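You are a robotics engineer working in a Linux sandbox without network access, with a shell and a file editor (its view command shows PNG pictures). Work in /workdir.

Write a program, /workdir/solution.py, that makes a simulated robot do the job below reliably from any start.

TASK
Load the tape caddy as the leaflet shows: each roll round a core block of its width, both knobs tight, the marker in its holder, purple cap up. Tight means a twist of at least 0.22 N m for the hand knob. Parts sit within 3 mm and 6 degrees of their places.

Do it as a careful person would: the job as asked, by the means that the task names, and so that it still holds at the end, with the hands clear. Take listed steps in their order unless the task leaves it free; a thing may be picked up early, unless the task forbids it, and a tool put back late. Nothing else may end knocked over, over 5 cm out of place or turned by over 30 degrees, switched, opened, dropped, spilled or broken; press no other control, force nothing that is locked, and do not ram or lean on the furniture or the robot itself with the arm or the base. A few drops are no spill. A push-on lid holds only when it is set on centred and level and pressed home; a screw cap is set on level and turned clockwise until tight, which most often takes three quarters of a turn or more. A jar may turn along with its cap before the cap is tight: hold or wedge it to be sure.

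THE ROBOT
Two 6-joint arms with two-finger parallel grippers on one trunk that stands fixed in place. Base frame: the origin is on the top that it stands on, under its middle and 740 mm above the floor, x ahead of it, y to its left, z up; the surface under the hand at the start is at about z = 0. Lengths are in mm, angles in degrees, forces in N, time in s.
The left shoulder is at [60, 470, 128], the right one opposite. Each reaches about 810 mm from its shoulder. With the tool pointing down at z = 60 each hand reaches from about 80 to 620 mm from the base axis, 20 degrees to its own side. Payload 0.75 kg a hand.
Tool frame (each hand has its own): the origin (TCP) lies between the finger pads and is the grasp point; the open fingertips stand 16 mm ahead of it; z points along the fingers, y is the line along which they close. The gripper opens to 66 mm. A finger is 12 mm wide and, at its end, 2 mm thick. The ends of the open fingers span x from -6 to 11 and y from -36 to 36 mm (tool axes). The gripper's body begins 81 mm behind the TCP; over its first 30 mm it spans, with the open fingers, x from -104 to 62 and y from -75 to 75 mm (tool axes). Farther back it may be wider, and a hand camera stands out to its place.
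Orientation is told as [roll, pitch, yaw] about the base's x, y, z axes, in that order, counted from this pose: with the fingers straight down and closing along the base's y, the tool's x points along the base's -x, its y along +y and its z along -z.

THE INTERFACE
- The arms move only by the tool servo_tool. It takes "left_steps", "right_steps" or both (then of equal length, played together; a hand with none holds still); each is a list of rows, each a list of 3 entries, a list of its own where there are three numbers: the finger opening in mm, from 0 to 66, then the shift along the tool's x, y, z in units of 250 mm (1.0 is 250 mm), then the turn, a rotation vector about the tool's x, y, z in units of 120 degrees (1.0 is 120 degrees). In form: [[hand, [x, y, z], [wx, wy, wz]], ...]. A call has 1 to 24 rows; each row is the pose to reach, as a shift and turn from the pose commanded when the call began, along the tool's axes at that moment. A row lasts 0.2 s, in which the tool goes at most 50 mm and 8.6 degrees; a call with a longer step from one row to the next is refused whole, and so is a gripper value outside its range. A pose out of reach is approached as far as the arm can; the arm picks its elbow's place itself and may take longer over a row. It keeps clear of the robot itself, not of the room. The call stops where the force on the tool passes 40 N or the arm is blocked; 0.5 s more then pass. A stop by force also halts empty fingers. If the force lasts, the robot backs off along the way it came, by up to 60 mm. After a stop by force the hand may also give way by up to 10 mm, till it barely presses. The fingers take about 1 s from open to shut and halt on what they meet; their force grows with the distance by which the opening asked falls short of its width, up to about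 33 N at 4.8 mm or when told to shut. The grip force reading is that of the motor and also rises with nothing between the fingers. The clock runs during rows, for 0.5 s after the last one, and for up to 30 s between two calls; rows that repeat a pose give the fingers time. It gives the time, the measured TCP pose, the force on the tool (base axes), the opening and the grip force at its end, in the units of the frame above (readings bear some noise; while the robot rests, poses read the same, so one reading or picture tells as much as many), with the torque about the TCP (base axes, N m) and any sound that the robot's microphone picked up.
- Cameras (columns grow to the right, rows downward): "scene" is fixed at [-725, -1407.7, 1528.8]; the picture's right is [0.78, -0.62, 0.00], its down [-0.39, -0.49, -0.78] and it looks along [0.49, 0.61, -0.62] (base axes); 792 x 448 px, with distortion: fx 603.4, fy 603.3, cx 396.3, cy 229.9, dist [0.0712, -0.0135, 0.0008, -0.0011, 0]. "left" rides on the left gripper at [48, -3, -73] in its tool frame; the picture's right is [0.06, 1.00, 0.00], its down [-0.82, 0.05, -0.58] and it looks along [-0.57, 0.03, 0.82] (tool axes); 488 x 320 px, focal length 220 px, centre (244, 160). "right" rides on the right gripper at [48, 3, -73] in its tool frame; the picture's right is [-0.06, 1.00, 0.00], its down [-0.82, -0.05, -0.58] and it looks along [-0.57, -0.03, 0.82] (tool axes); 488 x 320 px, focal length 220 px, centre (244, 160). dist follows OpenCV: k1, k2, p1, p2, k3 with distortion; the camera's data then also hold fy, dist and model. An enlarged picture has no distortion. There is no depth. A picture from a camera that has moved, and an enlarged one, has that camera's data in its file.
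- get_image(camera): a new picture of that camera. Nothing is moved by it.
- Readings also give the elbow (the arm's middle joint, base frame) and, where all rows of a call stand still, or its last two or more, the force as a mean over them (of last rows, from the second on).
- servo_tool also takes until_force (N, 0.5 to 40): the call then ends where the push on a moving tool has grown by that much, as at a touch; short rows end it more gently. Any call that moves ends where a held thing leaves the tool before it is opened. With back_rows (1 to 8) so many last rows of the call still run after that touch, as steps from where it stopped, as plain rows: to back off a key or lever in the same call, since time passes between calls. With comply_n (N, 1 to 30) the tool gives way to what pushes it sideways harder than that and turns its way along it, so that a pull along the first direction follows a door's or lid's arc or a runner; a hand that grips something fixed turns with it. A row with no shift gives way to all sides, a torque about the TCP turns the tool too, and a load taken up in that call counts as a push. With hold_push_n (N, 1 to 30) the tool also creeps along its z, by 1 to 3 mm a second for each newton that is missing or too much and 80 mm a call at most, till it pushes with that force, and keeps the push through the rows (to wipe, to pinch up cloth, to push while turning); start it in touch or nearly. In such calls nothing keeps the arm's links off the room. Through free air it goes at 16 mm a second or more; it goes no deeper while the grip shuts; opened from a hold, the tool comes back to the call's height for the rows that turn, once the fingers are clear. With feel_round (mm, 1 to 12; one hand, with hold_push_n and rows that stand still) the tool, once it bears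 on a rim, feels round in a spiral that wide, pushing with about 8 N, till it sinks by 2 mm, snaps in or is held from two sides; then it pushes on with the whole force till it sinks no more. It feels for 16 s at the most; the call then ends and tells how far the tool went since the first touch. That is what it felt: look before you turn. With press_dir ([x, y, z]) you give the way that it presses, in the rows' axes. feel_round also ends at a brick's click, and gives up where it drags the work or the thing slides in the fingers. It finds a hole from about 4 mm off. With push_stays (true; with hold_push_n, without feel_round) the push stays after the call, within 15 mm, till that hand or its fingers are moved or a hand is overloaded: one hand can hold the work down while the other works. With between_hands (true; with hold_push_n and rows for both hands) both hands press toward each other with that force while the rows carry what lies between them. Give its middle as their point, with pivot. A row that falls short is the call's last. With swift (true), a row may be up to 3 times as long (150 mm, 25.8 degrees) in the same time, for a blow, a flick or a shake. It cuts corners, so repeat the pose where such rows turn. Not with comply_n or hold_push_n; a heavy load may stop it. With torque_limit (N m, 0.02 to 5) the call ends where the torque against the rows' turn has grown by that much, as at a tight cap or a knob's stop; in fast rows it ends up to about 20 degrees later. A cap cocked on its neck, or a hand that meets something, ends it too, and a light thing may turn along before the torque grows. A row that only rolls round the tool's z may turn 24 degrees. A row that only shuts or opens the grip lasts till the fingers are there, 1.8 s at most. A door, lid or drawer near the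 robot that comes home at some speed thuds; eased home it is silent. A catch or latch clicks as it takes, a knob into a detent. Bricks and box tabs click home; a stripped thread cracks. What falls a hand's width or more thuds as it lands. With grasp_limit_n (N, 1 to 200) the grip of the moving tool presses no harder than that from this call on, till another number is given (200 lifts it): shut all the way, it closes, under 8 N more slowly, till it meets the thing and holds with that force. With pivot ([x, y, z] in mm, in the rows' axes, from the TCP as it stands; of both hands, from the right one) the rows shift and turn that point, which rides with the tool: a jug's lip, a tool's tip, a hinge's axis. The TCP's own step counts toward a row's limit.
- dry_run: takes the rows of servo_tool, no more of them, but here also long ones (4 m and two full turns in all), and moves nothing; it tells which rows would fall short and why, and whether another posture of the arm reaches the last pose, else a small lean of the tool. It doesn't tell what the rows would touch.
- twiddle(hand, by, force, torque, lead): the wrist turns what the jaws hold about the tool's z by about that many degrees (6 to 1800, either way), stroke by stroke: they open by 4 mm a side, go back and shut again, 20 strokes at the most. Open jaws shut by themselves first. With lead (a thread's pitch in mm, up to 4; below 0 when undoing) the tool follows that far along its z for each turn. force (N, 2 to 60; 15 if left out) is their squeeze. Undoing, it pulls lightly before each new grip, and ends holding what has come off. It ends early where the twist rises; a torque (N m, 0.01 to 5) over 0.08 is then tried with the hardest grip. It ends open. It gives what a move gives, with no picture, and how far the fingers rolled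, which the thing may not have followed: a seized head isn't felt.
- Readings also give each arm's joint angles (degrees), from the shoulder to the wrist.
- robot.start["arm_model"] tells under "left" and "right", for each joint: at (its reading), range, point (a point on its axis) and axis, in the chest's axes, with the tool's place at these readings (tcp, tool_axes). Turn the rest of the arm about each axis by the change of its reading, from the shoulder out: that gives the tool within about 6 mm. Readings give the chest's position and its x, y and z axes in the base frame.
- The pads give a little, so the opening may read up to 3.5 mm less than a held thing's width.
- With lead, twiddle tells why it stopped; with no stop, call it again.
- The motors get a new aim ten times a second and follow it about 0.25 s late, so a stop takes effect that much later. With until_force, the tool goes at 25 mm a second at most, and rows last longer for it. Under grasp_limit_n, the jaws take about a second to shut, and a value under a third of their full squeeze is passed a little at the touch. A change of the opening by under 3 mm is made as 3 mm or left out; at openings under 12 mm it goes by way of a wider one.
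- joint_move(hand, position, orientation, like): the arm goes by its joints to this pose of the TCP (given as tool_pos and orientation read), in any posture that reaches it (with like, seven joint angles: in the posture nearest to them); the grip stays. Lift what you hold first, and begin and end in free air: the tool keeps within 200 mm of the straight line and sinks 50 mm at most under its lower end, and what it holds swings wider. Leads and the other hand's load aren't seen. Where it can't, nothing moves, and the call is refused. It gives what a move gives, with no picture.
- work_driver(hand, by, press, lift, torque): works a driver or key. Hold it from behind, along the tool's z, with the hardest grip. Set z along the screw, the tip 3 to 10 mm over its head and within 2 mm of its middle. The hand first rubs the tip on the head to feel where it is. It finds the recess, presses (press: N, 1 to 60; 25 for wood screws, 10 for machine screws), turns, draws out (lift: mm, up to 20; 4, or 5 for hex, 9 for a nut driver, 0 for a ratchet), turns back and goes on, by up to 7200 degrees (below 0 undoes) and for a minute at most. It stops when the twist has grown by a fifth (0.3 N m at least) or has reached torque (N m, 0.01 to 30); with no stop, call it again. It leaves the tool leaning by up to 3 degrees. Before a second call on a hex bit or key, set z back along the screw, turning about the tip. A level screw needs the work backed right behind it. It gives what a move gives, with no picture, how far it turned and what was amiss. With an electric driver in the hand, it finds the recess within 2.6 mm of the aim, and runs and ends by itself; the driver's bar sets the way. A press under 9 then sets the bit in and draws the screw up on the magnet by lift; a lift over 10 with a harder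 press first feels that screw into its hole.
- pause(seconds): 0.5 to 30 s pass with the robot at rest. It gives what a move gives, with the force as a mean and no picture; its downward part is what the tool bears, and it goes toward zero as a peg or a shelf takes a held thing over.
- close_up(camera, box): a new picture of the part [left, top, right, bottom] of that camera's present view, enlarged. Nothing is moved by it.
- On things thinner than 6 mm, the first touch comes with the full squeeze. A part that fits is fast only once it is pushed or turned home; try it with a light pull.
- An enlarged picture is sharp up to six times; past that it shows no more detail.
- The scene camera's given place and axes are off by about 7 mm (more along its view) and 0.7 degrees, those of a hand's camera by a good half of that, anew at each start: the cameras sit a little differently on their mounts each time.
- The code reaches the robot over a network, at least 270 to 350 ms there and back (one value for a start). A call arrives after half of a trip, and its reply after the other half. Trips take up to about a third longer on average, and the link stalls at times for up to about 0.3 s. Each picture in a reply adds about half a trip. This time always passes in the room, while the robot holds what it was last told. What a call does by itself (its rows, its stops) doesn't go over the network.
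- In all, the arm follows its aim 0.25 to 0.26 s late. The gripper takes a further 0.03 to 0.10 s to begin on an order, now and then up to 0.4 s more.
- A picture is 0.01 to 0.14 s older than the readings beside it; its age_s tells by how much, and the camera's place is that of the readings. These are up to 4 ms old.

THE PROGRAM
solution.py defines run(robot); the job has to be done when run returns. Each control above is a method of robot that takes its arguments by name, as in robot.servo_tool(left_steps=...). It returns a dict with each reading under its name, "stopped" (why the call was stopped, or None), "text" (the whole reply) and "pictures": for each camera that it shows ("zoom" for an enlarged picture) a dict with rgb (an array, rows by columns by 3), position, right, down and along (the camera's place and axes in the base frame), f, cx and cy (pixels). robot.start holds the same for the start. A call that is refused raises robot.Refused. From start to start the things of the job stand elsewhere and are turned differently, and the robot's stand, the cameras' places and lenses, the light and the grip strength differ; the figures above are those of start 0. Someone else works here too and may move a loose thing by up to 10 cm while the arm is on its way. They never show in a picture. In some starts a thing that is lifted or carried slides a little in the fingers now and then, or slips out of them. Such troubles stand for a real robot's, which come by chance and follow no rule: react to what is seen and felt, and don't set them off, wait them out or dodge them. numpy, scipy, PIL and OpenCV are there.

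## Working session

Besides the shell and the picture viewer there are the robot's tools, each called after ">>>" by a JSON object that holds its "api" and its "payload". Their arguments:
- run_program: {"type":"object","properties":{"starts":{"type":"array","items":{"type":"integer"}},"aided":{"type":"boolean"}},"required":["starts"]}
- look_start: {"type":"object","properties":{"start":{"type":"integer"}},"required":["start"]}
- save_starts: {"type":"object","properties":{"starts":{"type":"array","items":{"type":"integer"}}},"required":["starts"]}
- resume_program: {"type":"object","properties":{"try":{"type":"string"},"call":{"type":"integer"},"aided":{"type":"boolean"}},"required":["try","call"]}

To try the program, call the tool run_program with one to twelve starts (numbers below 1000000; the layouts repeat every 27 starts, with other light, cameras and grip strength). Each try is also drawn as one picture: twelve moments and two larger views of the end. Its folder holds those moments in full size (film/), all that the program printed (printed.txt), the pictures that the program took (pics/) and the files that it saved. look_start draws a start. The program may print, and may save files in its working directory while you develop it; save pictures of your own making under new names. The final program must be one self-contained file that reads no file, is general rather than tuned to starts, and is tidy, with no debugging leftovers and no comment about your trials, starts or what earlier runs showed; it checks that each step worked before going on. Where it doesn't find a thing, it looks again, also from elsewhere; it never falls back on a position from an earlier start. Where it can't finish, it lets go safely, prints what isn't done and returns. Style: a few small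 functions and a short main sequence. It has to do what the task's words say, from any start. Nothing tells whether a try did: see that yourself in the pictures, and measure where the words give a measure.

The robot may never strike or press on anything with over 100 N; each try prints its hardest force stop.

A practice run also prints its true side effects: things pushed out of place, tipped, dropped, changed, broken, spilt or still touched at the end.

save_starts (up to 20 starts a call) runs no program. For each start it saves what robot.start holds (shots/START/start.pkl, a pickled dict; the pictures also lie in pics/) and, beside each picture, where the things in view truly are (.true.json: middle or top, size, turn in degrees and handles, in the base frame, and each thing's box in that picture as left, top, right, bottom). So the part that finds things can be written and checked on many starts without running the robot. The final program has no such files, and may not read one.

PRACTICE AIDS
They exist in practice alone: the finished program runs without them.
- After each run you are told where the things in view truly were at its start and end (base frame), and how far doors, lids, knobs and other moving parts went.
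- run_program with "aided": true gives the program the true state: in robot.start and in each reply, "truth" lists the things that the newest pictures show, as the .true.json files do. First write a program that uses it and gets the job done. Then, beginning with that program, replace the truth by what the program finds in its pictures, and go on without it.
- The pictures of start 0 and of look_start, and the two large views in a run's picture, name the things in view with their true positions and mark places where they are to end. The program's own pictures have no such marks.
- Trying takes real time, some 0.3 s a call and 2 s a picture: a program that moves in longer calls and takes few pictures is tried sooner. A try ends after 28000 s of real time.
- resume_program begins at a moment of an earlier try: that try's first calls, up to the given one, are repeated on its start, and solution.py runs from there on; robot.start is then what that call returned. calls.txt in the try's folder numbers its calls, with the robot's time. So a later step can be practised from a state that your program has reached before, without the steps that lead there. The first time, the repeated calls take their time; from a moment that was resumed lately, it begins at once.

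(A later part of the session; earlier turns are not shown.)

```bash
cd /workdir && cat src/c_vision.py src/d_search.py
```

```text
# ---------------------------------------------------------------- pictures

FINGER = ((16, 6, 3), (-10, 13, 11), (-45, 25, 22), (-75, 25, 24))  # z, half width, thickness
PAD_X = 2.5


def finger_hulls(gap, margin):
    """The two fingers as bounding planes in the tool frame."""
    hulls = []
    for side in (-1, 1):
        corners = [(PAD_X + x, side * (gap / 2 + y), z) for z, half, thick in FINGER for x in (-half, half) for y in (0, thick)]
        hulls.append(ConvexHull(corners).equations - [0, 0, 0, margin])
    return hulls


def behind(points, eye, hull):
    """Which points does a convex body hide from eye?"""
    outside = hull[:, :3] @ points.T + hull[:, 3:]
    rate = hull[:, :3] @ eye[:, None] + hull[:, 3:] - outside
    crossing = -outside / np.where(np.abs(rate) < 1e-9, 1e-9, rate)
    return np.where(rate < 0, crossing, 0).max(0) < np.where(rate >= 0, crossing, 1).min(0)


class View:
    """One picture of a hand camera, with the arm's readings at that moment."""

    def __init__(self, arm, picture):
        self.arm, self.joints, self.read_tool, self.gap = arm, arm.joints(), arm.read_tool(), arm.gap()
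        self.image = cv2.GaussianBlur(picture["rgb"].astype(np.float32), (0, 0), 0.7)
        self.focal, self.centre = picture["f"], np.array([picture["cx"], picture["cy"]]) - 0.5
        u, _, vt = np.linalg.svd(np.array([picture[k] for k in ("right", "down", "along")]).T)
        camera = pose(*picture["position"])
        camera[:3, :3] = u @ vt
        self.mount = inv(self.read_tool) @ camera
        self.blind = np.zeros(self.image.shape[:2], np.uint8)
        self.update()

    def update(self):
        self.tool = self.arm.bend(self.joints) @ self.read_tool
        self.camera = self.tool @ nudged(self.mount, self.arm.errors[MOUNT])
        self.fingers = finger_hulls(self.gap, self.arm.doubt)

    def project(self, points):
        local = apply(inv(self.camera), points)
        depth = np.maximum(local[..., 2], 1e-3)
        return self.centre + self.focal * local[..., :2] / depth[..., None], depth

    def sample(self, pixels):
        return cv2.remap(self.image, pixels.astype(np.float32), None, cv2.INTER_LINEAR, borderMode=cv2.BORDER_REPLICATE)

    def shows(self, points, parts=()):
        """Which points lie in the picture, hidden neither by a finger nor by one of the parts?"""
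        pixels, depth = self.project(points)
        seen = (depth > 15) & (pixels > 3).all(1) & (pixels < np.array(self.image.shape[1::-1]) - 4).all(1)
        seen[seen] = self.blind[tuple(pixels[seen, ::-1].round().astype(int).T)] == 0
        hulls = [hull @ inv(self.tool) for hull in self.fingers]
        hulls += [hull @ inv(part.pose) + [0, 0, 0, 0.7] for part in parts for hull in part.shape.hulls]
        for hull in hulls:
            if seen.any():
                seen[seen] = ~behind(points[seen], self.camera[:3, 3], hull)
        return seen

    def edges(self, part, others):
        """The points on the part's edges that the picture shows, with the steps along them."""
        points, steps = part.shape.edges(apply(inv(part.pose), self.camera[:3, 3]), tilt_of(part.pose) > 12)
        points = apply(part.pose, points)
        seen = self.shows(points, [part] + [other for other in others if other is not part])
        return points[seen], steps[seen] @ part.pose[:3, :3].T

    def overlook(self, parts):
        """From now on, ignore the edges that these parts account for."""
        for pixel in np.vstack([self.project(self.edges(part, parts)[0])[0] for part in parts]):
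            cv2.circle(self.blind, pixel.round().astype(int).tolist(), 3, 1, -1)


def nearest_edges(view, pixels, normals, reach):
    """The offset (pixels) and clearness (0 to 1) of the likeliest edge across each model point."""
    offsets = np.arange(-np.ceil(reach) - 1.5, np.ceil(reach) + 1.6, 0.5)
    line = pixels[:, None] + offsets[:, None] * normals[:, None]
    along = np.c_[-normals[:, 1], normals[:, 0]][:, None]
    left, middle, right = (view.sample(line + k * along) for k in (-1.5, 0, 1.5))
    colour = (left + middle + right) / 3
    slope = np.linalg.norm(colour[:, 2:] - colour[:, :-2], axis=2)
    askew = np.linalg.norm(left - right, axis=2)[:, 1:-1] / 3
    contrast = ((slope - askew) / (colour.mean(2)[:, 1:-1] + 40))[:, 1:-1]
    peak = (slope[:, 1:-1] >= slope[:, 2:]) & (slope[:, 1:-1] > slope[:, :-2])
    merit = peak * np.sqrt(np.clip(contrast, 0, 0.2)) * np.exp(-(offsets[2:-2] / reach) ** 2)
    row, best = np.arange(len(pixels)), merit.argmax(1)
    a, b, c = (slope[row, best + k] for k in range(3))
    offset = offsets[best + 2] + np.clip(0.25 * (a - c) / np.minimum(a - 2 * b + c, -1e-6), -0.5, 0.5)
    return offset, np.clip((contrast[row, best] - 0.012) / 0.04, 0, 1) * peak[row, best]


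def edge_evidence(view, part, others, reach):
    """Normal equations for a twist of the part, the length of its edges in view and how much of that matches."""
    points, steps = view.edges(part, others)
    if len(points) < 8:
        return np.zeros((6, 6)), np.zeros(6), 0.0, 0.0
    pixels, depth = view.project(points)
    tangents = view.project(points + steps)[0] - pixels
    length = np.linalg.norm(tangents, axis=1) + 1e-9
    normals = np.c_[tangents[:, 1], -tangents[:, 0]] / length[:, None]
    scale = view.focal / depth
    reach = np.clip(reach * np.median(scale), 2, 30)
    offset, clearness = nearest_edges(view, pixels, normals, reach)
    pull = np.c_[normals, -(normals * (pixels - view.centre)).sum(1) / view.focal] * scale[:, None]
    pull = pull @ view.camera[:3, :3].T
    rows = np.c_[pull, np.cross(points - part.pose[:3, 3], pull)]
    noise = np.hypot(0.5, 0.25 * scale)
    share = np.minimum(length / 6, 1)
    weight = share * clearness / noise ** 2 / (1 + (offset / np.maximum(noise, reach / 3)) ** 2)
    matched = share @ (np.sqrt(clearness) * (np.abs(offset) < 2 * noise))
    return rows.T @ (weight[:, None] * rows), rows.T @ (weight * offset), share.sum(), matched


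def softened(view, part, H, g):
    """The normal equations, allowing for what calibration leaves of the camera's error."""
    lever = np.eye(6)
    lever[:3, 3:] = np.cross(np.eye(3), part.pose[:3, 3] - view.camera[:3, 3]).T
    slack = inv(np.eye(6) + H @ lever @ np.diag(spread(0.3, 0.3, 0.08, 0.08) ** 2) @ lever.T)
    return slack @ H, slack @ g


def fit(part, views, others, prior, reaches=(6, 4, 2.5, 1.5, 1, 1), axes=np.eye(3)):
    """Move the part onto its edges in the views, by about prior along axes; gives the share that then matches."""
    start, slack = part.pose, np.kron(np.eye(2), axes) / prior
    stiffness = slack @ slack.T
    if not part.shape.period:
        stiffness[3:, 3:] += 1e8 * np.outer(start[:3, 2], start[:3, 2])
    for reach in reaches:
        H, g, seen, matched = stiffness, stiffness @ twist_to(part.pose, start), 0.0, 0.0
        for view in views:
            h, pull, length, good = edge_evidence(view, part, others, reach)
            h, pull = softened(view, part, h, pull)
            H, g, seen, matched = H + h, g + pull, seen + length, matched + good
        part.pose = nudged(part.pose, np.linalg.solve(H, g))
    return matched / (seen + 3)


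# ---------------------------------------------------------------- finding things

def likeness(colours, reference):
    """1 for the reference's tint, falling to 0 for other tints, whatever the brightness."""
    tint = [np.asarray(c) / (np.max(c, axis=-1, keepdims=True) + 1) for c in (colours, reference)]
    return np.exp(-((tint[0] - tint[1]) ** 2).sum(-1) / 0.25 ** 2)


def face_points(shape):
    """Points on the top face of a shape."""
    rim = trace(shape.outline, shape.top)[0]
    rim = rim[::max(1, len(rim) // 24)]
    return rim * [0.9, 0.9, 1] if shape in ROLLS else rim * [0.7, 0.7, 1]


def plan_maps(views, grid, colour, cell, others=()):
    """Over a grid of points: edge strength in eight directions, and likeness to a colour."""
    maps, count = np.zeros((9,) + grid.shape[:2], np.float32), np.full(grid.shape[:2], 0.5, np.float32)
    for view in views:
        near = np.abs(grid[..., :2] - view.camera[:2, 3]).max(2) < 1.3 * view.camera[2, 3] + 30
        if min(near.any(0).sum(), near.any(1).sum()) < 4:
            continue
        box = tuple(slice(index.min(), index.max() + 1) for index in np.nonzero(near))
        coarse = grid[box][::2, ::2]
        seen = view.shows(coarse.reshape(-1, 3), others).reshape(coarse.shape[:2])
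        seen = cv2.resize(seen.astype(np.uint8), grid[box].shape[1::-1], interpolation=cv2.INTER_NEAREST) > 0
        plan = cv2.GaussianBlur(view.sample(view.project(grid[box])[0]), (0, 0), 0.8)
        dx, dy = (slope[seen].T for slope in np.gradient(plan, axis=(0, 1)))
        slopes = np.array([((dx * np.cos(a) + dy * np.sin(a)) ** 2).sum(0) for a in np.arange(8) * np.pi / 8])
        slopes /= np.maximum(slopes.max(0), (0.02 * cell * (plan[seen].mean(1) + 40)) ** 2)
        maps[:, box[0], box[1]][:, seen] += np.vstack([slopes - np.roll(slopes, 4, axis=0), likeness(plan[seen], colour)])
        count[box] += seen
    return maps / count


def direction_of(steps):
    """The plan map for edges that run along these steps."""
    return np.round(np.arctan2(steps[:, 0], -steps[:, 1]) / np.pi * 8).astype(int) % 8


def candidates(views, shape, area, level, count):
    """The likeliest poses of a shape within area (x and y from, to), where level(points) is the surface's height."""
    cell, radius = 4.0 if shape.radius > 100 else 2.0, shape.radius
    pad = int(radius / cell) + 2
    axes = [np.arange(low - pad * cell, high + pad * cell, cell) for low, high in (area[:2], area[2:])]
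    grid = np.stack(np.meshgrid(*axes, [0.0], indexing="ij"), -1)[:, :, 0]
    grid[..., 2] = level(grid) + shape.top
    maps, grid = plan_maps(views, grid, shape.colour, cell), grid[pad:-pad, pad:-pad]
    on_top, face = np.flatnonzero(np.abs(shape.points[:, 2] - shape.top) < 1.5), face_points(shape)
    on_top, size = on_top[::max(1, len(on_top) // 70)], grid.shape[:2]
    best, best_yaw = np.full(size, -9.0), np.zeros(size)
    for yaw in np.arange(0, shape.period or 1, 1.5 * cell / radius / DEG) - shape.period / 2:
        T, score = pose(yaw=yaw), np.zeros(size, np.float32)
        directions = direction_of(apply(T, shape.steps[on_top]))
        for layers, points, weight in ((directions, shape.points[on_top], 1.0), ([8] * len(face), face, 0.6)):
            for layer, (i, j) in zip(layers, np.round(apply(T, points)[:, :2] / cell).astype(int) + pad):
                score += maps[layer, i:i + size[0], j:j + size[1]] * np.float32(weight / len(points))
        best_yaw[score > best] = yaw
        best = np.maximum(best, score)
    found = []
    for _ in range(count):
        at = np.unravel_index(best.argmax(), size)
        found.append(pose(*grid[at][:2], grid[at][2] - shape.top, best_yaw[at]))
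        best[np.linalg.norm(grid[..., :2] - grid[at][:2], axis=2) < 20] = -9
    return found


def attitudes(shape):
    """The ways in which a shape may be turned, a few mm apart at its rim."""
    step = max(8.0, 7 / np.hypot(shape.radius, shape.top / 2) / DEG)
    count = int(4 * np.pi / (step * DEG) ** 2)
    return [pose(yaw=137.5 * k, pitch=np.arccos(1 - 2 * k / count) / DEG) @ pose(yaw=spin)
            for k in range(count // 2 + 5 if shape.either_way_up else count) for spin in np.arange(0, shape.period or 1, step)]


def template(shape, T):
    """What shows of a shape at T from above: points, and for each the plan map that tells of it."""
    eye = apply(inv(T), [0, 0, 400])
    points, steps = shape.edges(eye, True)
    steps = steps @ T[:3, :3].T
    seen = np.abs(steps[:, 2]) < np.linalg.norm(steps[:, :2], axis=1)
    for hull in shape.hulls:
        seen &= ~behind(points, eye, hull + [0, 0, 0, 0.7])
    seen = np.flatnonzero(seen)[np.linspace(0, seen.sum() - 1, 45).astype(int)]
    face = face_points(shape)[::3]
    return apply(T, np.vstack([points[seen], face])), np.r_[direction_of(steps[seen]), [8] * len(face)]


def tumbled_candidates(views, shape, area, others, count):
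    """The likeliest poses of a shape that may lie anyhow within area, on the table or on top of other things."""
    cell, storeys = np.array([4.0, 4.0, 8.0]), 18
    pad = int(np.hypot(shape.radius, shape.top / 2) / cell[0]) + 2
    axes = [np.arange(low - pad * cell[0], high + pad * cell[0], cell[0]) for low, high in (area[:2], area[2:])]
    grid = np.stack(np.meshgrid(*axes, np.arange(storeys + pad + 1) * cell[2], indexing="ij"), -1)
    maps = np.stack([plan_maps(views, grid[:, :, k], shape.colour, cell[0], others) for k in range(grid.shape[2])], 1)
    grid, turns = np.moveaxis(grid[pad:-pad, pad:-pad, :storeys], 2, 0), []
    best, best_turn = np.full(grid.shape[:3], -99, np.float32), np.zeros(grid.shape[:3], int)
    for T in attitudes(shape):
        T = T @ pose(z=-shape.top / 2)
        T = raised(T, -apply(T, shape.cloud)[:, 2].min())
        points, layers = template(shape, T)
        score = np.zeros_like(best)
        for layer, (i, j, k) in zip(layers, np.maximum(np.round(points / cell).astype(int) + [pad, pad, 0], 0)):
            score += maps[layer, k:k + storeys, i:i + best.shape[1], j:j + best.shape[2]]
        best_turn[score > best] = len(turns)
        best = np.maximum(best, score)
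        turns.append(T)
    found = []
    for _ in range(count):
        at = np.unravel_index(best.argmax(), best.shape)
        found.append(pose(*grid[at]) @ turns[best_turn[at]])
        note("   cand", grid[at], best[at] / len(points))  #DBG
        best[np.linalg.norm((grid - grid[at]) / cell, axis=3) < 2.1] = -99
    return found


def face_colour(views, part, others):
    """The median colour of the part's top face, or None where no view shows it."""
    points = apply(part.pose, face_points(part.shape))
    colours = [view.sample(view.project(points)[0][None])[0][view.shows(points, others)] for view in views]
    return np.median(np.vstack(colours), axis=0) if sum(map(len, colours)) >= 6 else None


def rating(part, views, others, tumbled=False):
    """Fit a part to the views, sliding it level unless tumbled, and tell how well its edges and colour agree."""
    prior, trust = (spread(6, 6, 8, 8), 0.93) if tumbled else (spread(6, 0.3, 0.05, 10), 1)
    match = trust * fit(part, views, others, prior, (7, 4, 2.5, 1.5, 1))
    colour = face_colour(views, part, others)
    return 0.0 if colour is None else match * likeness(colour, part.shape.colour) ** 0.25


def best_fit(part, views, others, prior, motions, **options):
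    """Fit the part from where it is, or from where one of the motions takes it if that matches clearly better."""
    tries = [Part(part.shape, motion @ part.pose) for motion in [np.eye(4), *motions]]
    matches = [fit(probe, views, others, prior, **options) for probe in tries]
    best = np.argmax(matches) if max(matches) > matches[0] + 0.03 else 0
    part.pose = tries[best].pose
    return matches[best]
```

```bash
cd /workdir && cat src/e_arm.py src/f_calib.py
```

```text
# ---------------------------------------------------------------- the arms

OPEN = 66.0
SPAN, HAND_LENGTH = 606.0, 200.0  # from the shoulder to the wrist at full stretch, and on to the TCP
ELBOW_LIMIT = 515.0               # in y; the wall on the left is not far beyond
JOINTS = [0, 1, 3, 4, 5, 6]
FRICTION = np.array([0, -1.5, -0.5, 0, 0.25, 0]) * DEG  # motion lost in each joint between sinking and rising
OFFSETS, SAG, MOUNT = slice(0, 6), slice(6, 8), slice(8, 14)
ERROR_SPREAD = np.r_[np.full(6, 2 * DEG), 0.5 * DEG, 0.5 * DEG, spread(3, 3, 0.4, 0.4)]


class Link:
    """The robot's controls, with the latest readings kept."""

    def __init__(self, robot):
        self.robot, self.state = robot, robot.start

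    def call(self, control, **arguments):
        try:
            reply = getattr(self.robot, control)(**arguments)
        except self.robot.Refused as refusal:
            raise Trouble(f"{control} was refused: {refusal}") from refusal
        if "left_tool_pos" in reply:
            self.state = reply
        return reply


class Arm:
    def __init__(self, link, name):
        self.link, self.name = link, name
        self.side = 1 if name == "left" else -1
        self.model = link.robot.start["arm_model"][name]
        self.chest = np.array(link.robot.start["chest position"])
        self.shoulder = self.chest + self.model["point"][1]
        self.errors = np.zeros(14)  # joint offsets, sag of shoulder and elbow, camera mount
        self.doubt = 6.0            # how far the fingers may be from where the camera expects them
        self.asked_gap = OPEN
        self.held, self.grip = None, None  # the part in the hand and its pose in the tool frame
        self.passing = False               # it is held only to be put down again

    def read(self, key):
        return self.link.state[f"{self.name}_{key}"]

    def joints(self):
        return np.array(self.read("joint angles"))[JOINTS]

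    def gap(self):
        return self.read("finger_gap")

    def read_tool(self):
        return pose(*self.read("tool_pos"), *self.read("orientation")[::-1]) @ DOWN

    def chain(self, joints):
        """A point on each joint's axis, the axes and the tool's pose at these joint angles."""
        T, points, axes = pose(*self.chest), [], []
        for j, angle in zip(JOINTS, joints):
            point, axis = np.array(self.model["point"][j]), np.array(self.model["axis"][j])
            points.append(apply(T, point))
            axes.append(T[:3, :3] @ axis)
            T = T @ turn_about(point, axis, (angle - self.model["at"][j]) * DEG)
        tool = pose(*self.model["tcp"])
        tool[:3, :3] = np.array(self.model["tool_axes"]).T
        return np.array(points), np.array(axes), T @ tool

    def error_angles(self, points, axes):
        """How each joint's true angle depends on the offsets and the sag."""
        table = np.eye(6, 8)
        for k, j in enumerate((1, 2)):
            table[j, 6 + k] = np.cross(points[4] - points[j], [0, 0, -1]) @ axes[j] / 500
        return table

    def bend(self, joints):
        """The motion that takes a pose as read to the true one."""
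        points, axes, _ = self.chain(joints)
        T = np.eye(4)
        for point, axis, angle in zip(points, axes, self.error_angles(points, axes) @ self.errors[:8]):
            T = T @ turn_about(point, axis, angle)
        return T

    def tool(self):
        return self.bend(self.joints()) @ self.read_tool()

    def bearing(self, T):
        return np.arctan2(*(T[:3, 3] - self.shoulder)[1::-1]) / DEG

    def to_wrist(self, T):
        return apply(T, [0, 0, -HAND_LENGTH]) - self.shoulder

    def drawn_in(self, T):
        """T, moved level toward the shoulder if it would stretch the arm."""
        line = self.to_wrist(T)
        excess = max(0, 1 - np.sqrt(max(0, (SPAN - 4) ** 2 - line[2] ** 2)) / np.hypot(*line[:2]))
        return nudged(T, np.r_[-excess * line[:2], 0, 0, 0, 0])

    def at_ease(self, T):
        """With the tool at T, is the wrist bent downward and the elbow off the wall?"""
        line = self.to_wrist(T)
        across = np.cross([0, 0, 1], line) / np.hypot(*line[:2])
        elbow = Rotation.from_rotvec(-across * np.arccos(min(np.linalg.norm(line) / SPAN, 1))).apply(line)
        elbow *= SPAN / 2 / np.linalg.norm(line)
        return np.cross(across, line - elbow) @ T[:3, 2] > 0.1 * SPAN and self.shoulder[1] + elbow[1] < ELBOW_LIMIT

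    def look(self):
        return View(self, self.link.call("get_image", camera=self.name)["pictures"][self.name])

    def rates(self, joints):
        """The tool's twist for a turn of each joint by one radian."""
        points, axes, tool = self.chain(joints)
        return np.vstack([np.cross(axes, tool[:3, 3] - points).T, axes.T])

    def rows(self, poses):
        """The rows that lead through these true poses."""
        joints, read, rows = self.joints(), self.read_tool(), []
        remainder, scale = inv(self.chain(joints)[2]) @ read, spread(1, 1, 0.3, 0.3)
        for T in poses:
            miss = twist_to(self.bend(joints) @ self.chain(joints)[2] @ remainder, self.drawn_in(T)) / scale
            rates = self.rates(joints) / scale[:, None]
            joints = joints + np.linalg.solve(rates.T @ rates + 200 * np.eye(6), rates.T @ miss) / DEG
            aim = self.drawn_in(inv(self.bend(joints)) @ T)
            twist = twist_to(np.eye(4), inv(read) @ aim) / spread(250, 250, 120, 120)
            rows.append([self.asked_gap, *twist.round(6).reshape(2, 3).tolist()])
        return {f"{self.name}_steps": rows}

    def command(self, control, **arguments):
        reply = self.link.call(control, **arguments)
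        if self.held:
            self.held.pose = self.tool() @ self.grip
        if reply["stopped"]: note("stopped", self.name, reply["stopped"][:110].replace("the force on the tool changed by as much as was asked; the commanded pose now lies","TOUCH"), self.tool()[:3, 3], self.read("ft_force"))  #DBG
        return reply

    def follow(self, poses, **options):
        """Gives why the arm was stopped on its way through the poses, or None."""
        return self.command("servo_tool", **self.rows(poses), **options)["stopped"]

    def jaws(self, gap):
        self.asked_gap = float(np.clip(gap, 0, OPEN))
        self.follow([self.tool()] * 2)

    def roll(self, angle, rows, **options):
        """Turn the hand about its own axis, clockwise as it looks; True if the torque limit ended the turn."""
        steps = [[self.asked_gap, [0, 0, 0], [0, 0, angle * (k + 1) / rows / 120]] for k in range(rows)]
        return "torque" in (self.command("servo_tool", **{f"{self.name}_steps": steps}, **options)["stopped"] or "")

    def path(self, start, goal, step=40.0, turn=7.6):
        """Poses on the straight way to goal; the wrist turns the way round that its joint allows."""
        first, last = (wrapped(yaw_of(T @ DOWN) + 40 * self.side) for T in (start, goal))
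        rest = twist_to(start, nudged(goal, np.r_[0, 0, 0, 0, 0, (first - last) * DEG]))
        angle = np.hypot(last - first, np.linalg.norm(rest[3:]) / DEG)
        count = int(max(np.linalg.norm(rest[:3]) / step, angle / turn)) + 1
        return [nudged(nudged(start, t * rest), np.r_[0, 0, 0, 0, 0, t * (last - first) * DEG])
                for t in np.arange(1, count + 1) / count]

    def glide(self, poses):
        if stopped := self.follow(poses):
            raise Trouble(f"the {self.name} arm was stopped: {stopped}")

    def move(self, goal, step=40.0):
        while len(poses := self.path(self.tool(), goal, step)) > 23:
            self.glide(poses[:20])
            if np.linalg.norm(twist_to(self.tool(), poses[19]) / spread(60, 60, 20, 20)) > 1:
                raise Trouble(f"the {self.name} arm fell short")
        self.glide(poses + poses[-1:])

    def rise(self, height):
        self.move(raised(self.tool(), height), step=5)

    def lift(self, height):
        """Rise straight out of a tight place: each joint first takes up its friction, then all start together."""
        start, slack = self.tool(), self.rates(self.joints()) @ FRICTION
        self.glide([nudged(T, slack) for T in [start] + self.path(start, raised(start, height), 10)])

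    def feel(self, goal, within=1.5):
        """Go slowly down to goal, but not on past a second touch; gives how far above it the hand then is."""
        touches = 0
        for _ in range(4):
            start = self.tool()
            step = max(4.0, np.linalg.norm(twist_to(start, goal)[:3]) / 22)
            stopped = self.follow(self.path(start, goal, step), until_force=11 + 4 * touches)
            touches += bool(stopped) or self.read("ft_force")[2] > 7
            short = self.tool()[2, 3] - goal[2, 3]
            note("feel", twist_to(self.tool(), goal) / spread(1, 1, 1, 1), self.read("ft_force"))  #DBG
            if touches == 2 or short < within + 3 * touches:
                break
        if self.read("ft_force")[2] > 7:
            self.rise(5)
        return short

    def settle(self, goal, within=0.7, tries=8):
        """Come to goal with every joint moving as it will on the way down, so that friction is taken up."""
        rates = self.rates(self.joints())
        sinking = np.linalg.lstsq(rates, [0, 0, -1, 0, 0, 0], rcond=None)[0] / DEG
        back = -rates @ (np.where(sinking < -0.02, -1, 1) * [0.6, 2.2, 1.8, 1.0, 1.3, 1.0] * DEG)
        back[2] = max(back[2], 18)
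        for attempt in range(tries):
            error = twist_to(self.tool(), goal if attempt else raised(goal, 14))
            if attempt > 1: note("  settle", error / spread(1, 1, 1, 1))  #DBG
            if attempt > 1 and (np.abs(error) < spread(within, 2.5, 0.6, 0.5 * within + 0.1)).all():
                break
            aim = nudged(self.tool(), error * (1 if attempt < 3 else 0.7))
            way = self.path(self.tool(), nudged(aim, back * 0.7))
            self.glide(way + [nudged(aim, back * k) for k in (1, 1, 0.7, 0.4, 0.2, 0, 0)])

    def reaches(self, goal):
        if np.linalg.norm(self.to_wrist(goal)) > SPAN - 20:
            return False
        rows = self.rows(self.path(self.tool(), goal, 100, 20))
        return "fall short" not in self.link.call("dry_run", **rows)["text"]

# ---------------------------------------------------------------- calibration

CADDY_AREA = (270, 510, -120, 120)


def camera_rates(view, origin):
    """The camera's twist about origin for a change in each of its arm's errors."""
    points, axes, _ = view.arm.chain(view.joints)
    joints = np.vstack([np.cross(axes, origin - points).T, axes.T]) @ view.arm.error_angles(points, axes)
    tool = view.tool[:3, :3]
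    mount = np.block([[tool, np.cross(tool.T, origin - view.camera[:3, 3]).T], [np.zeros((3, 3)), tool]])
    return np.hstack([joints, mount])


def adjust(arms, views, parts, evidence):
    """One least-squares step for the arms' errors and the places of parts that stand level."""
    first = {arm: 14 * k for k, arm in enumerate(arms)}
    first.update({part: 14 * len(arms) + 3 * k for k, part in enumerate(parts)})
    stiffness = np.r_[np.tile(ERROR_SPREAD, len(arms)), np.tile([100, 100, 0.2], len(parts))] ** -2.0
    H = np.diag(stiffness)
    g = -stiffness * np.concatenate([arm.errors for arm in arms] + [np.zeros(3 * len(parts))])
    level = np.eye(6)[:, [0, 1, 5]]
    for view in views:
        for part in parts:
            h, pull = evidence(view, part)
            rates = np.hstack([-camera_rates(view, part.pose[:3, 3]), level])
            at = np.r_[first[view.arm] + np.arange(14), first[part] + np.arange(3)]
            H[np.ix_(at, at)] += rates.T @ h @ rates
            g[at] += rates.T @ pull
    step = np.linalg.solve(H, g)
    for arm in arms:
        arm.errors = arm.errors + step[first[arm]:][:14]
    for part in parts:
        part.pose = nudged(part.pose, level @ step[first[part]:][:3])
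    for view in views:
        view.update()


def refine(arms, views, parts, reaches):
    """Adjust the arms' errors and the parts' places to the edges in all views."""
    for reach in reaches:
        adjust(arms, views, parts, lambda view, part: softened(view, part, *edge_evidence(view, part, parts, reach)[:2]))


def caddy_as_seen(view):
    """The caddy's pose in the camera's frame, from this picture alone, or None."""
    tries = [Part(CADDY, T) for T in candidates([view], CADDY, CADDY_AREA, lambda grid: 0, 4)]
    matches = [fit(part, [view], [], spread(30, 20, 5, 8), (25, 18, 12, 8, 5, 3, 2, 1.5, 1)) for part in tries]
    return inv(view.camera) @ tries[np.argmax(matches)].pose if max(matches) > 0.7 else None


def calibrate(arms, views):
    """Find the caddy and the arms' errors together; None if too few views show it."""
    sights = {view: T for view in views if (T := caddy_as_seen(view)) is not None}
    if min(sum(view.arm is arm for view in sights) for arm in arms) < 3:
        return None
    seen = [view.camera @ T for view, T in sights.items()]
    caddy = Part(CADDY, pose(*np.median([T[:2, 3] for T in seen], axis=0), 0, np.median([yaw_of(T) for T in seen])))

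    def evidence(view, part):
        miss, sigma = twist_to(part.pose, view.camera @ sights[view]), spread(1.5, 1.5, 0.7, 0.4)
        h = np.diag(sigma ** -2.0) / (1 + ((miss / sigma) ** 2).sum() / 20)
        return h, h @ miss

    for _ in range(8):
        adjust(arms, list(sights), [caddy], evidence)
    for view in views:
        view.update()
    refine(arms, views, [caddy], (6, 4, 2.5, 1.5, 1, 1))
    for arm in arms:
        arm.doubt = 2.0
    return caddy
```

```bash
cd /workdir && cat src/g_scene.py src/i_job.py
```

```text
# ---------------------------------------------------------------- the scene

# Poses to look from: x, distance to the arm's own side, z, yaw toward the middle, pitch.
CADDY_LOOKS = np.array([(250, 90, 250, 0, 0), (330, 150, 240, 70, 0), (390, 100, 210, 90, 0), (390, 70, 200, 125, 0),
                        (380, 160, 220, 90, -20), (350, 50, 200, 45, 0), (270, 10, 190, -10, 0), (240, 40, 210, 20, 15)])
TABLE_LOOKS = np.array([(200, 130, 250, -10, 0), (215, 275, 260, 0, 12), (320, 290, 280, 0, 0), (430, 330, 230, 0, 0),
                        (340, 310, 260, -85, 0), (310, 400, 260, 100, 0), (330, 300, 260, 165, 0)])
ELSEWHERE = (15, 10, 12, 20, 0)
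REST = (280, 350, 260, 45, 0)
TABLE = (60, 620, -580, 580)
LOOSE = [THICK] * 3 + [THIN] * 2 + list(ROLLS) + [YOKE, KNOB, KNOB, MARKER]
HAND = (((-15, -75, -111), (15, 75, -74)), ((25, -22, -111), (62, 22, -62)),
        ((-104, -22, -135), (-60, 22, -95)), ((-35, -35, -230), (35, 35, -111)))
HAND_CORNERS = np.array([corner for box in HAND for corner in product(*zip(*box))])


def posture(arm, x, y, z, yaw, pitch):
    return pose(x, arm.side * y, z, -arm.side * yaw, pitch) @ DOWN


def hand_hulls(gap):
    boxes = [np.vstack([np.c_[-np.eye(3), low], np.c_[np.eye(3), np.negative(high)]]) for low, high in HAND]
    return finger_hulls(gap, 0) + boxes


def overlap(a, b):
    """Does the core of part b lie within part a?"""
    core, hull = apply(inv(a.pose) @ b.pose, face_points(b.shape) * [1, 1, 0.5]), a.shape.hulls[0]
    solid = np.linalg.norm(core[:, :2], axis=1) > 40 if a.shape in ROLLS else True
    return (solid & ((core @ hull[:, :3].T + hull[:, 3]).max(1) < -3)).any()


class Scene:
    """Both arms and all that they have seen."""

    def __init__(self, robot):
        link = Link(robot)
        self.arms = self.left, self.right = Arm(link, "left"), Arm(link, "right")
        self.caddy, self.parts, self.loaded = None, [], []

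    def partner(self, arm):
        return self.left if arm is self.right else self.right

    def others(self, part):
        return [other for other in self.parts if other is not part]

    def level(self, points):
        """The height of what a part would stand on."""
        height = np.zeros(points.shape[:-1])
        for part in self.parts:
            if part.shape in (TRAY, CADDY):
                over = (np.abs(apply(inv(part.pose), points)[..., :2]) < part.shape.outline[0]).all(-1)
                height[over] = TRAY_FLOOR if part.shape is TRAY else PLATE_TOP
        return height

    def lowest(self, points):
        """How far the lowest of the points is over the table, a tray's floor or the caddy's plate."""
        return (points[:, 2] - self.level(points)).min()

    def clearance(self, arm, tools, gap, ignored=None):
        """The least distance of the hand, and of what it holds, from everything else at these poses."""
        cloud = np.vstack([apply(part.pose, part.shape.cloud) for part in self.parts if part not in (arm.held, ignored)])
        bodies = [(np.eye(4), hull) for hull in hand_hulls(gap)]
        bodies += [(arm.grip, hull) for hull in arm.held.shape.hulls] if arm.held else []
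        return min((apply(inv(tool @ frame), cloud) @ hull[:, :3].T + hull[:, 3]).max(1).min()
                   for tool in tools for frame, hull in bodies)

    def travel(self, arm, goal):
        """Rise as far as needed, cross over and come down to goal."""
        start = arm.tool()
        for height in np.arange(min(start[2, 3], goal[2, 3], 320), 330, 8):
            ends = [raised(T, max(0, height - T[2, 3])) for T in (start, goal)]
            if not self.parts or self.clearance(arm, ends[:1] + arm.path(*ends, 20), arm.asked_gap) > 18:
                break
        for waypoint in (*ends, goal):
            if np.linalg.norm(twist_to(arm.tool(), waypoint) / spread(12, 10, 3, 3)) > 1:
                arm.move(waypoint)

    def rest(self, arm):
        """Take the arm back to its own side."""
        if arm.side * arm.tool()[1, 3] < REST[1] - 80:
            self.travel(arm, posture(arm, *REST))

    def tour(self, arm, looks):
        self.rest(self.partner(arm))
        arm.asked_gap = OPEN
        self.travel(arm, posture(arm, *looks[0]))
        views = [arm.look()]
        for look in looks[1:]:
            arm.move(posture(arm, *look))
            views.append(arm.look())
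        return views

    def look_again(self, looks):
        """New pictures by both arms, from other poses than at first."""
        return self.tour(self.right, looks + ELSEWHERE) + self.tour(self.left, looks + ELSEWHERE)

    def look_at(self, arm, T, turn):
        """A picture of the place T from above, with the hand turned by so much from the arm's bearing."""
        self.rest(self.partner(arm))
        lean = np.clip((340 - np.linalg.norm(T[:2, 3] - arm.shoulder[:2])) / 4, 0, 35)  # keeps the elbow off the wall
        self.travel(arm, pose(*T[:2, 3], 0, arm.bearing(T), lean) @ pose(yaw=turn) @ pose(-60, 0, 220) @ DOWN)
        return arm.look()

    def find(self, shapes, views, area, others, guesses=()):
        """Those of the shapes that the views show, standing within area or near a guess, clear of the other parts."""
        tries = [Part(shape, T) for shape in dict.fromkeys(shapes)
                 for T in [*guesses, *candidates(views, shape, area, self.level, shapes.count(shape) + 3)]]
        ratings = {part: rating(part, views, others, tilt_of(part.pose) > 0.5) for part in tries}
        found, solid = [], [other for other in others if other.shape not in (TRAY, CADDY)]
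        for part in sorted(tries, key=ratings.get, reverse=True):
            wanted = sum(other.shape is part.shape for other in found) < shapes.count(part.shape)
            if wanted and ratings[part] > 0.45 and not any(overlap(part, b) or overlap(b, part) for b in solid + found):
                found.append(part)
                note("found", part.shape.name, apply(part.pose, [0, 0, part.shape.top / 2]), tilt_of(part.pose), ratings[part], face_colour(views, part, others))  #DBG
        return found

    def missing(self):
        shapes = [part.shape for part in self.parts]
        return [shape for shape in dict.fromkeys(LOOSE) for _ in range(LOOSE.count(shape) - shapes.count(shape))]

    def survey(self):
        """Calibrate on the caddy, then find the trays and every loose part."""
        tours = {arm: self.tour(arm, np.vstack([CADDY_LOOKS, TABLE_LOOKS])) for arm in (self.right, self.left)}
        near = [view for tour in tours.values() for view in tour[:len(CADDY_LOOKS)]]
        self.caddy = calibrate(self.arms, near) or calibrate(self.arms, near + self.look_again(CADDY_LOOKS))
        if not self.caddy:
            raise Trouble("the caddy was not found")
        self.parts, views = [self.caddy], tours[self.right] + tours[self.left]
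        for view in views:
            view.update()
        for arm, tour in tours.items():
            area = (230, 530, 300 * arm.side - 120, 300 * arm.side + 120)
            self.parts.append(Part(TRAY, candidates(tour, TRAY, area, lambda grid: 0, 1)[0]))
            rating(self.parts[-1], tour, self.parts)
        self.parts += self.find(LOOSE, views, TABLE, self.parts)
        refine(self.arms, views, [part for part in self.parts if part.shape not in (TRAY, MARKER)], (3, 2, 1.5, 1))
        for arm in self.arms: note(arm.name, arm.errors[:8] / DEG, arm.errors[8:11], arm.errors[11:] / DEG)  #DBG
        note("caddy", self.caddy.pose[:3, 3], yaw_of(self.caddy.pose))  #DBG
        if self.missing():
            self.parts += self.find(self.missing(), self.look_again(TABLE_LOOKS), TABLE, self.parts)
        if self.missing():
            raise Trouble("not found: " + ", ".join(shape.name for shape in self.missing()))

    def locate(self, part, views, area):
        """Put the part where the views show it within area, standing or not; False if they don't."""
        others = self.others(part)
        for view in views:
            view.overlook(others)
        guesses = [part.pose @ pose(yaw=yaw) for yaw in range(0, part.shape.period or 1, 15)]
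        found = self.find([part.shape], views, area, others, guesses + tumbled_candidates(views, part.shape, area, others, 12))
        snap(self, f"locate {self.parts.index(part)} {len(views)}")  #DBG
        for view in views * len(found): show(view, found, f"locate{views.index(view)}")  #DBG
        if found:
            part.pose = found[0].pose
        return bool(found)

    def search(self, arm, part):
        """Look for a part round its last place, then all over the table."""
        arm.asked_gap = OPEN
        views = [self.look_at(arm, part.pose, turn) for turn in (-120, -40, 40, 120)]
        if not (self.locate(part, views, np.repeat(part.pose[:2, 3], 2) + [-130, 130, -130, 130])
                or self.locate(part, self.look_again(np.vstack([CADDY_LOOKS[:3], TABLE_LOOKS])), TABLE)):
            raise Trouble(f"the {part.shape.name} was not found anywhere")

    def confirm(self, arm, part, needed):
        """Look at a standing part again and tell whether it is still there; if not, search for it."""
        probe, view = Part(part.shape, part.pose), arm.look()
        match = rating(probe, [view], self.others(part))
        show(view, [probe], "confirm")  #DBG
        note("confirm", part.shape.name, match, twist_to(part.pose, probe.pose) / spread(1, 1, 1, 1))  #DBG
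        if match > needed:
            part.pose = probe.pose
        else:
            self.search(arm, part)
        return match > needed

    def move_caddy(self, where):
        motion = pose(*where[:2, 3], 0, yaw_of(where)) @ inv(self.caddy.pose)
        for part in [self.caddy] + self.loaded:
            part.pose = motion @ part.pose

    def fit_caddy(self, views, prior, motions):
        """Fit the caddy together with its load; gives its pose as seen and how well that matches."""
        probe = Part(assembly(self.caddy, self.loaded), self.caddy.pose)
        others = [part for part in self.others(self.caddy) if part not in self.loaded]
        match = best_fit(probe, views, others, prior, motions)
        show(views[0], [probe] + others, "caddy", 1)  #DBG
        return probe.pose, match

    def caddy_in(self, view):
        """The caddy's pose as this view shows it, or None if it isn't there."""
        for radius in (5, 2.5):
            shifts = [pose(*shift) for shift in circle(radius)[::8]]
            seen, match = self.fit_caddy([view], spread(2, 1, 0.3, 1), shifts)
            note("caddy_in", match, twist_to(self.caddy.pose, seen) / spread(1, 1, 1, 1))  #DBG
            if match < 0.62:
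                return None
            self.move_caddy(seen)
        return seen

    def search_caddy(self, arm):
        """Find the caddy anew with an empty hand."""
        views, fits = self.tour(arm, CADDY_LOOKS[[0, 1, 5, 6]] + ELSEWHERE), []
        for start in [self.caddy.pose, *candidates(views, CADDY, CADDY_AREA, lambda grid: 0, 3)]:
            self.move_caddy(start)
            fits.append(self.fit_caddy(views, spread(8, 0.1, 0.02, 5), [pose(*shift) for shift in circle(8)[::8]]))
        note("search_caddy", np.array([f[1] for f in fits]))  #DBG
        self.move_caddy(max(fits, key=lambda entry: entry[1])[0])


# ---------------------------------------------------------------- the job

LEFT_ROD, RIGHT_ROD = (ROD_X, ROD_Y), (ROD_X, -ROD_Y)
# The leaflet's steps: the part, its place on the caddy and its height over the plate.
LEAFLET = ((THICK, LEFT_ROD, 0), (THIN, RIGHT_ROD, 0), (BLUE, LEFT_ROD, 0), (GREEN, RIGHT_ROD, 0),
           (THICK, LEFT_ROD, 50), (THICK, RIGHT_ROD, 25), (RED, LEFT_ROD, 50), (ORANGE, RIGHT_ROD, 25),
           (THIN, RIGHT_ROD, 75), (YELLOW, RIGHT_ROD, 75), (YOKE, (ROD_X, 0), SHOULDER_TOP - PLATE_TOP),
           (KNOB, LEFT_ROD, YOKE_TOP - PLATE_TOP), (KNOB, RIGHT_ROD, YOKE_TOP - PLATE_TOP), (MARKER, (HOLDER_X, 0), 0))
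# Where the aim is put at each attempt, from the measured place.
AIMS = ((0, 0), (0, 0), (1.3, 0), (-1.3, 0), (0, 1.3), (0, -1.3))


def recover(scene, part):
    """Get the hand clear after a mishap, and find the part again unless it is still well held."""
    arm = min(scene.arms, key=lambda arm: (not arm.held, np.linalg.norm(twist_to(arm.tool(), part.pose)[:3])))
    if arm.held and gripping(arm):
        arm.lift(25)
        try:
            regard(scene, arm)
            return
        except Trouble:
            set_down(scene, arm)
    else:
        release(arm, 12)
    scene.search(arm, part)


def load(scene, shape, point, height):
    """Carry out one step of the leaflet, trying again where something goes wrong."""
    arm = scene.left if point[1] > 0 else scene.right
    loose = [part for part in scene.parts if part.shape is shape and part not in scene.loaded]
    part = min(loose, key=lambda part: arm.side * part.pose[0, 3])
    for aim in AIMS:
        try:
            (fasten if shape is KNOB else insert)(scene, arm, part, pose(*point, PLATE_TOP + height, 90), pose(*aim))
            scene.loaded.append(part)
            return
        except Trouble as trouble:
            print(f"Trying again: {trouble}")
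            note("TROUBLE", trouble)  #DBG
            snap(scene, "trouble")  #DBG
            recover(scene, part)
    raise Trouble(f"the {shape.name} could not be put in its place")


def withdraw(scene):
    """Put down what is still held and take both hands clear."""
    for arm in sorted(scene.arms, key=lambda arm: not arm.held):
        try:
            if arm.held:
                set_down(scene, arm)
            scene.rest(arm)
        except Trouble as trouble:
            print(f"The {arm.name} hand is not clear: {trouble}")


def run(robot):
    scene = Scene(robot)
    try:
        scene.survey()
        for step in LEAFLET:
            snap(scene, f"step {len(scene.loaded)}")  #DBG
            load(scene, *step)
        print("The caddy is loaded.")
    except Trouble as trouble:
        left = ", ".join(shape.name for shape, _, _ in LEAFLET[len(scene.loaded):])
        print(f"Not finished: {trouble}. Not in place: {left}.")
        note("GAVE UP", trouble)  #DBG
    withdraw(scene)
```

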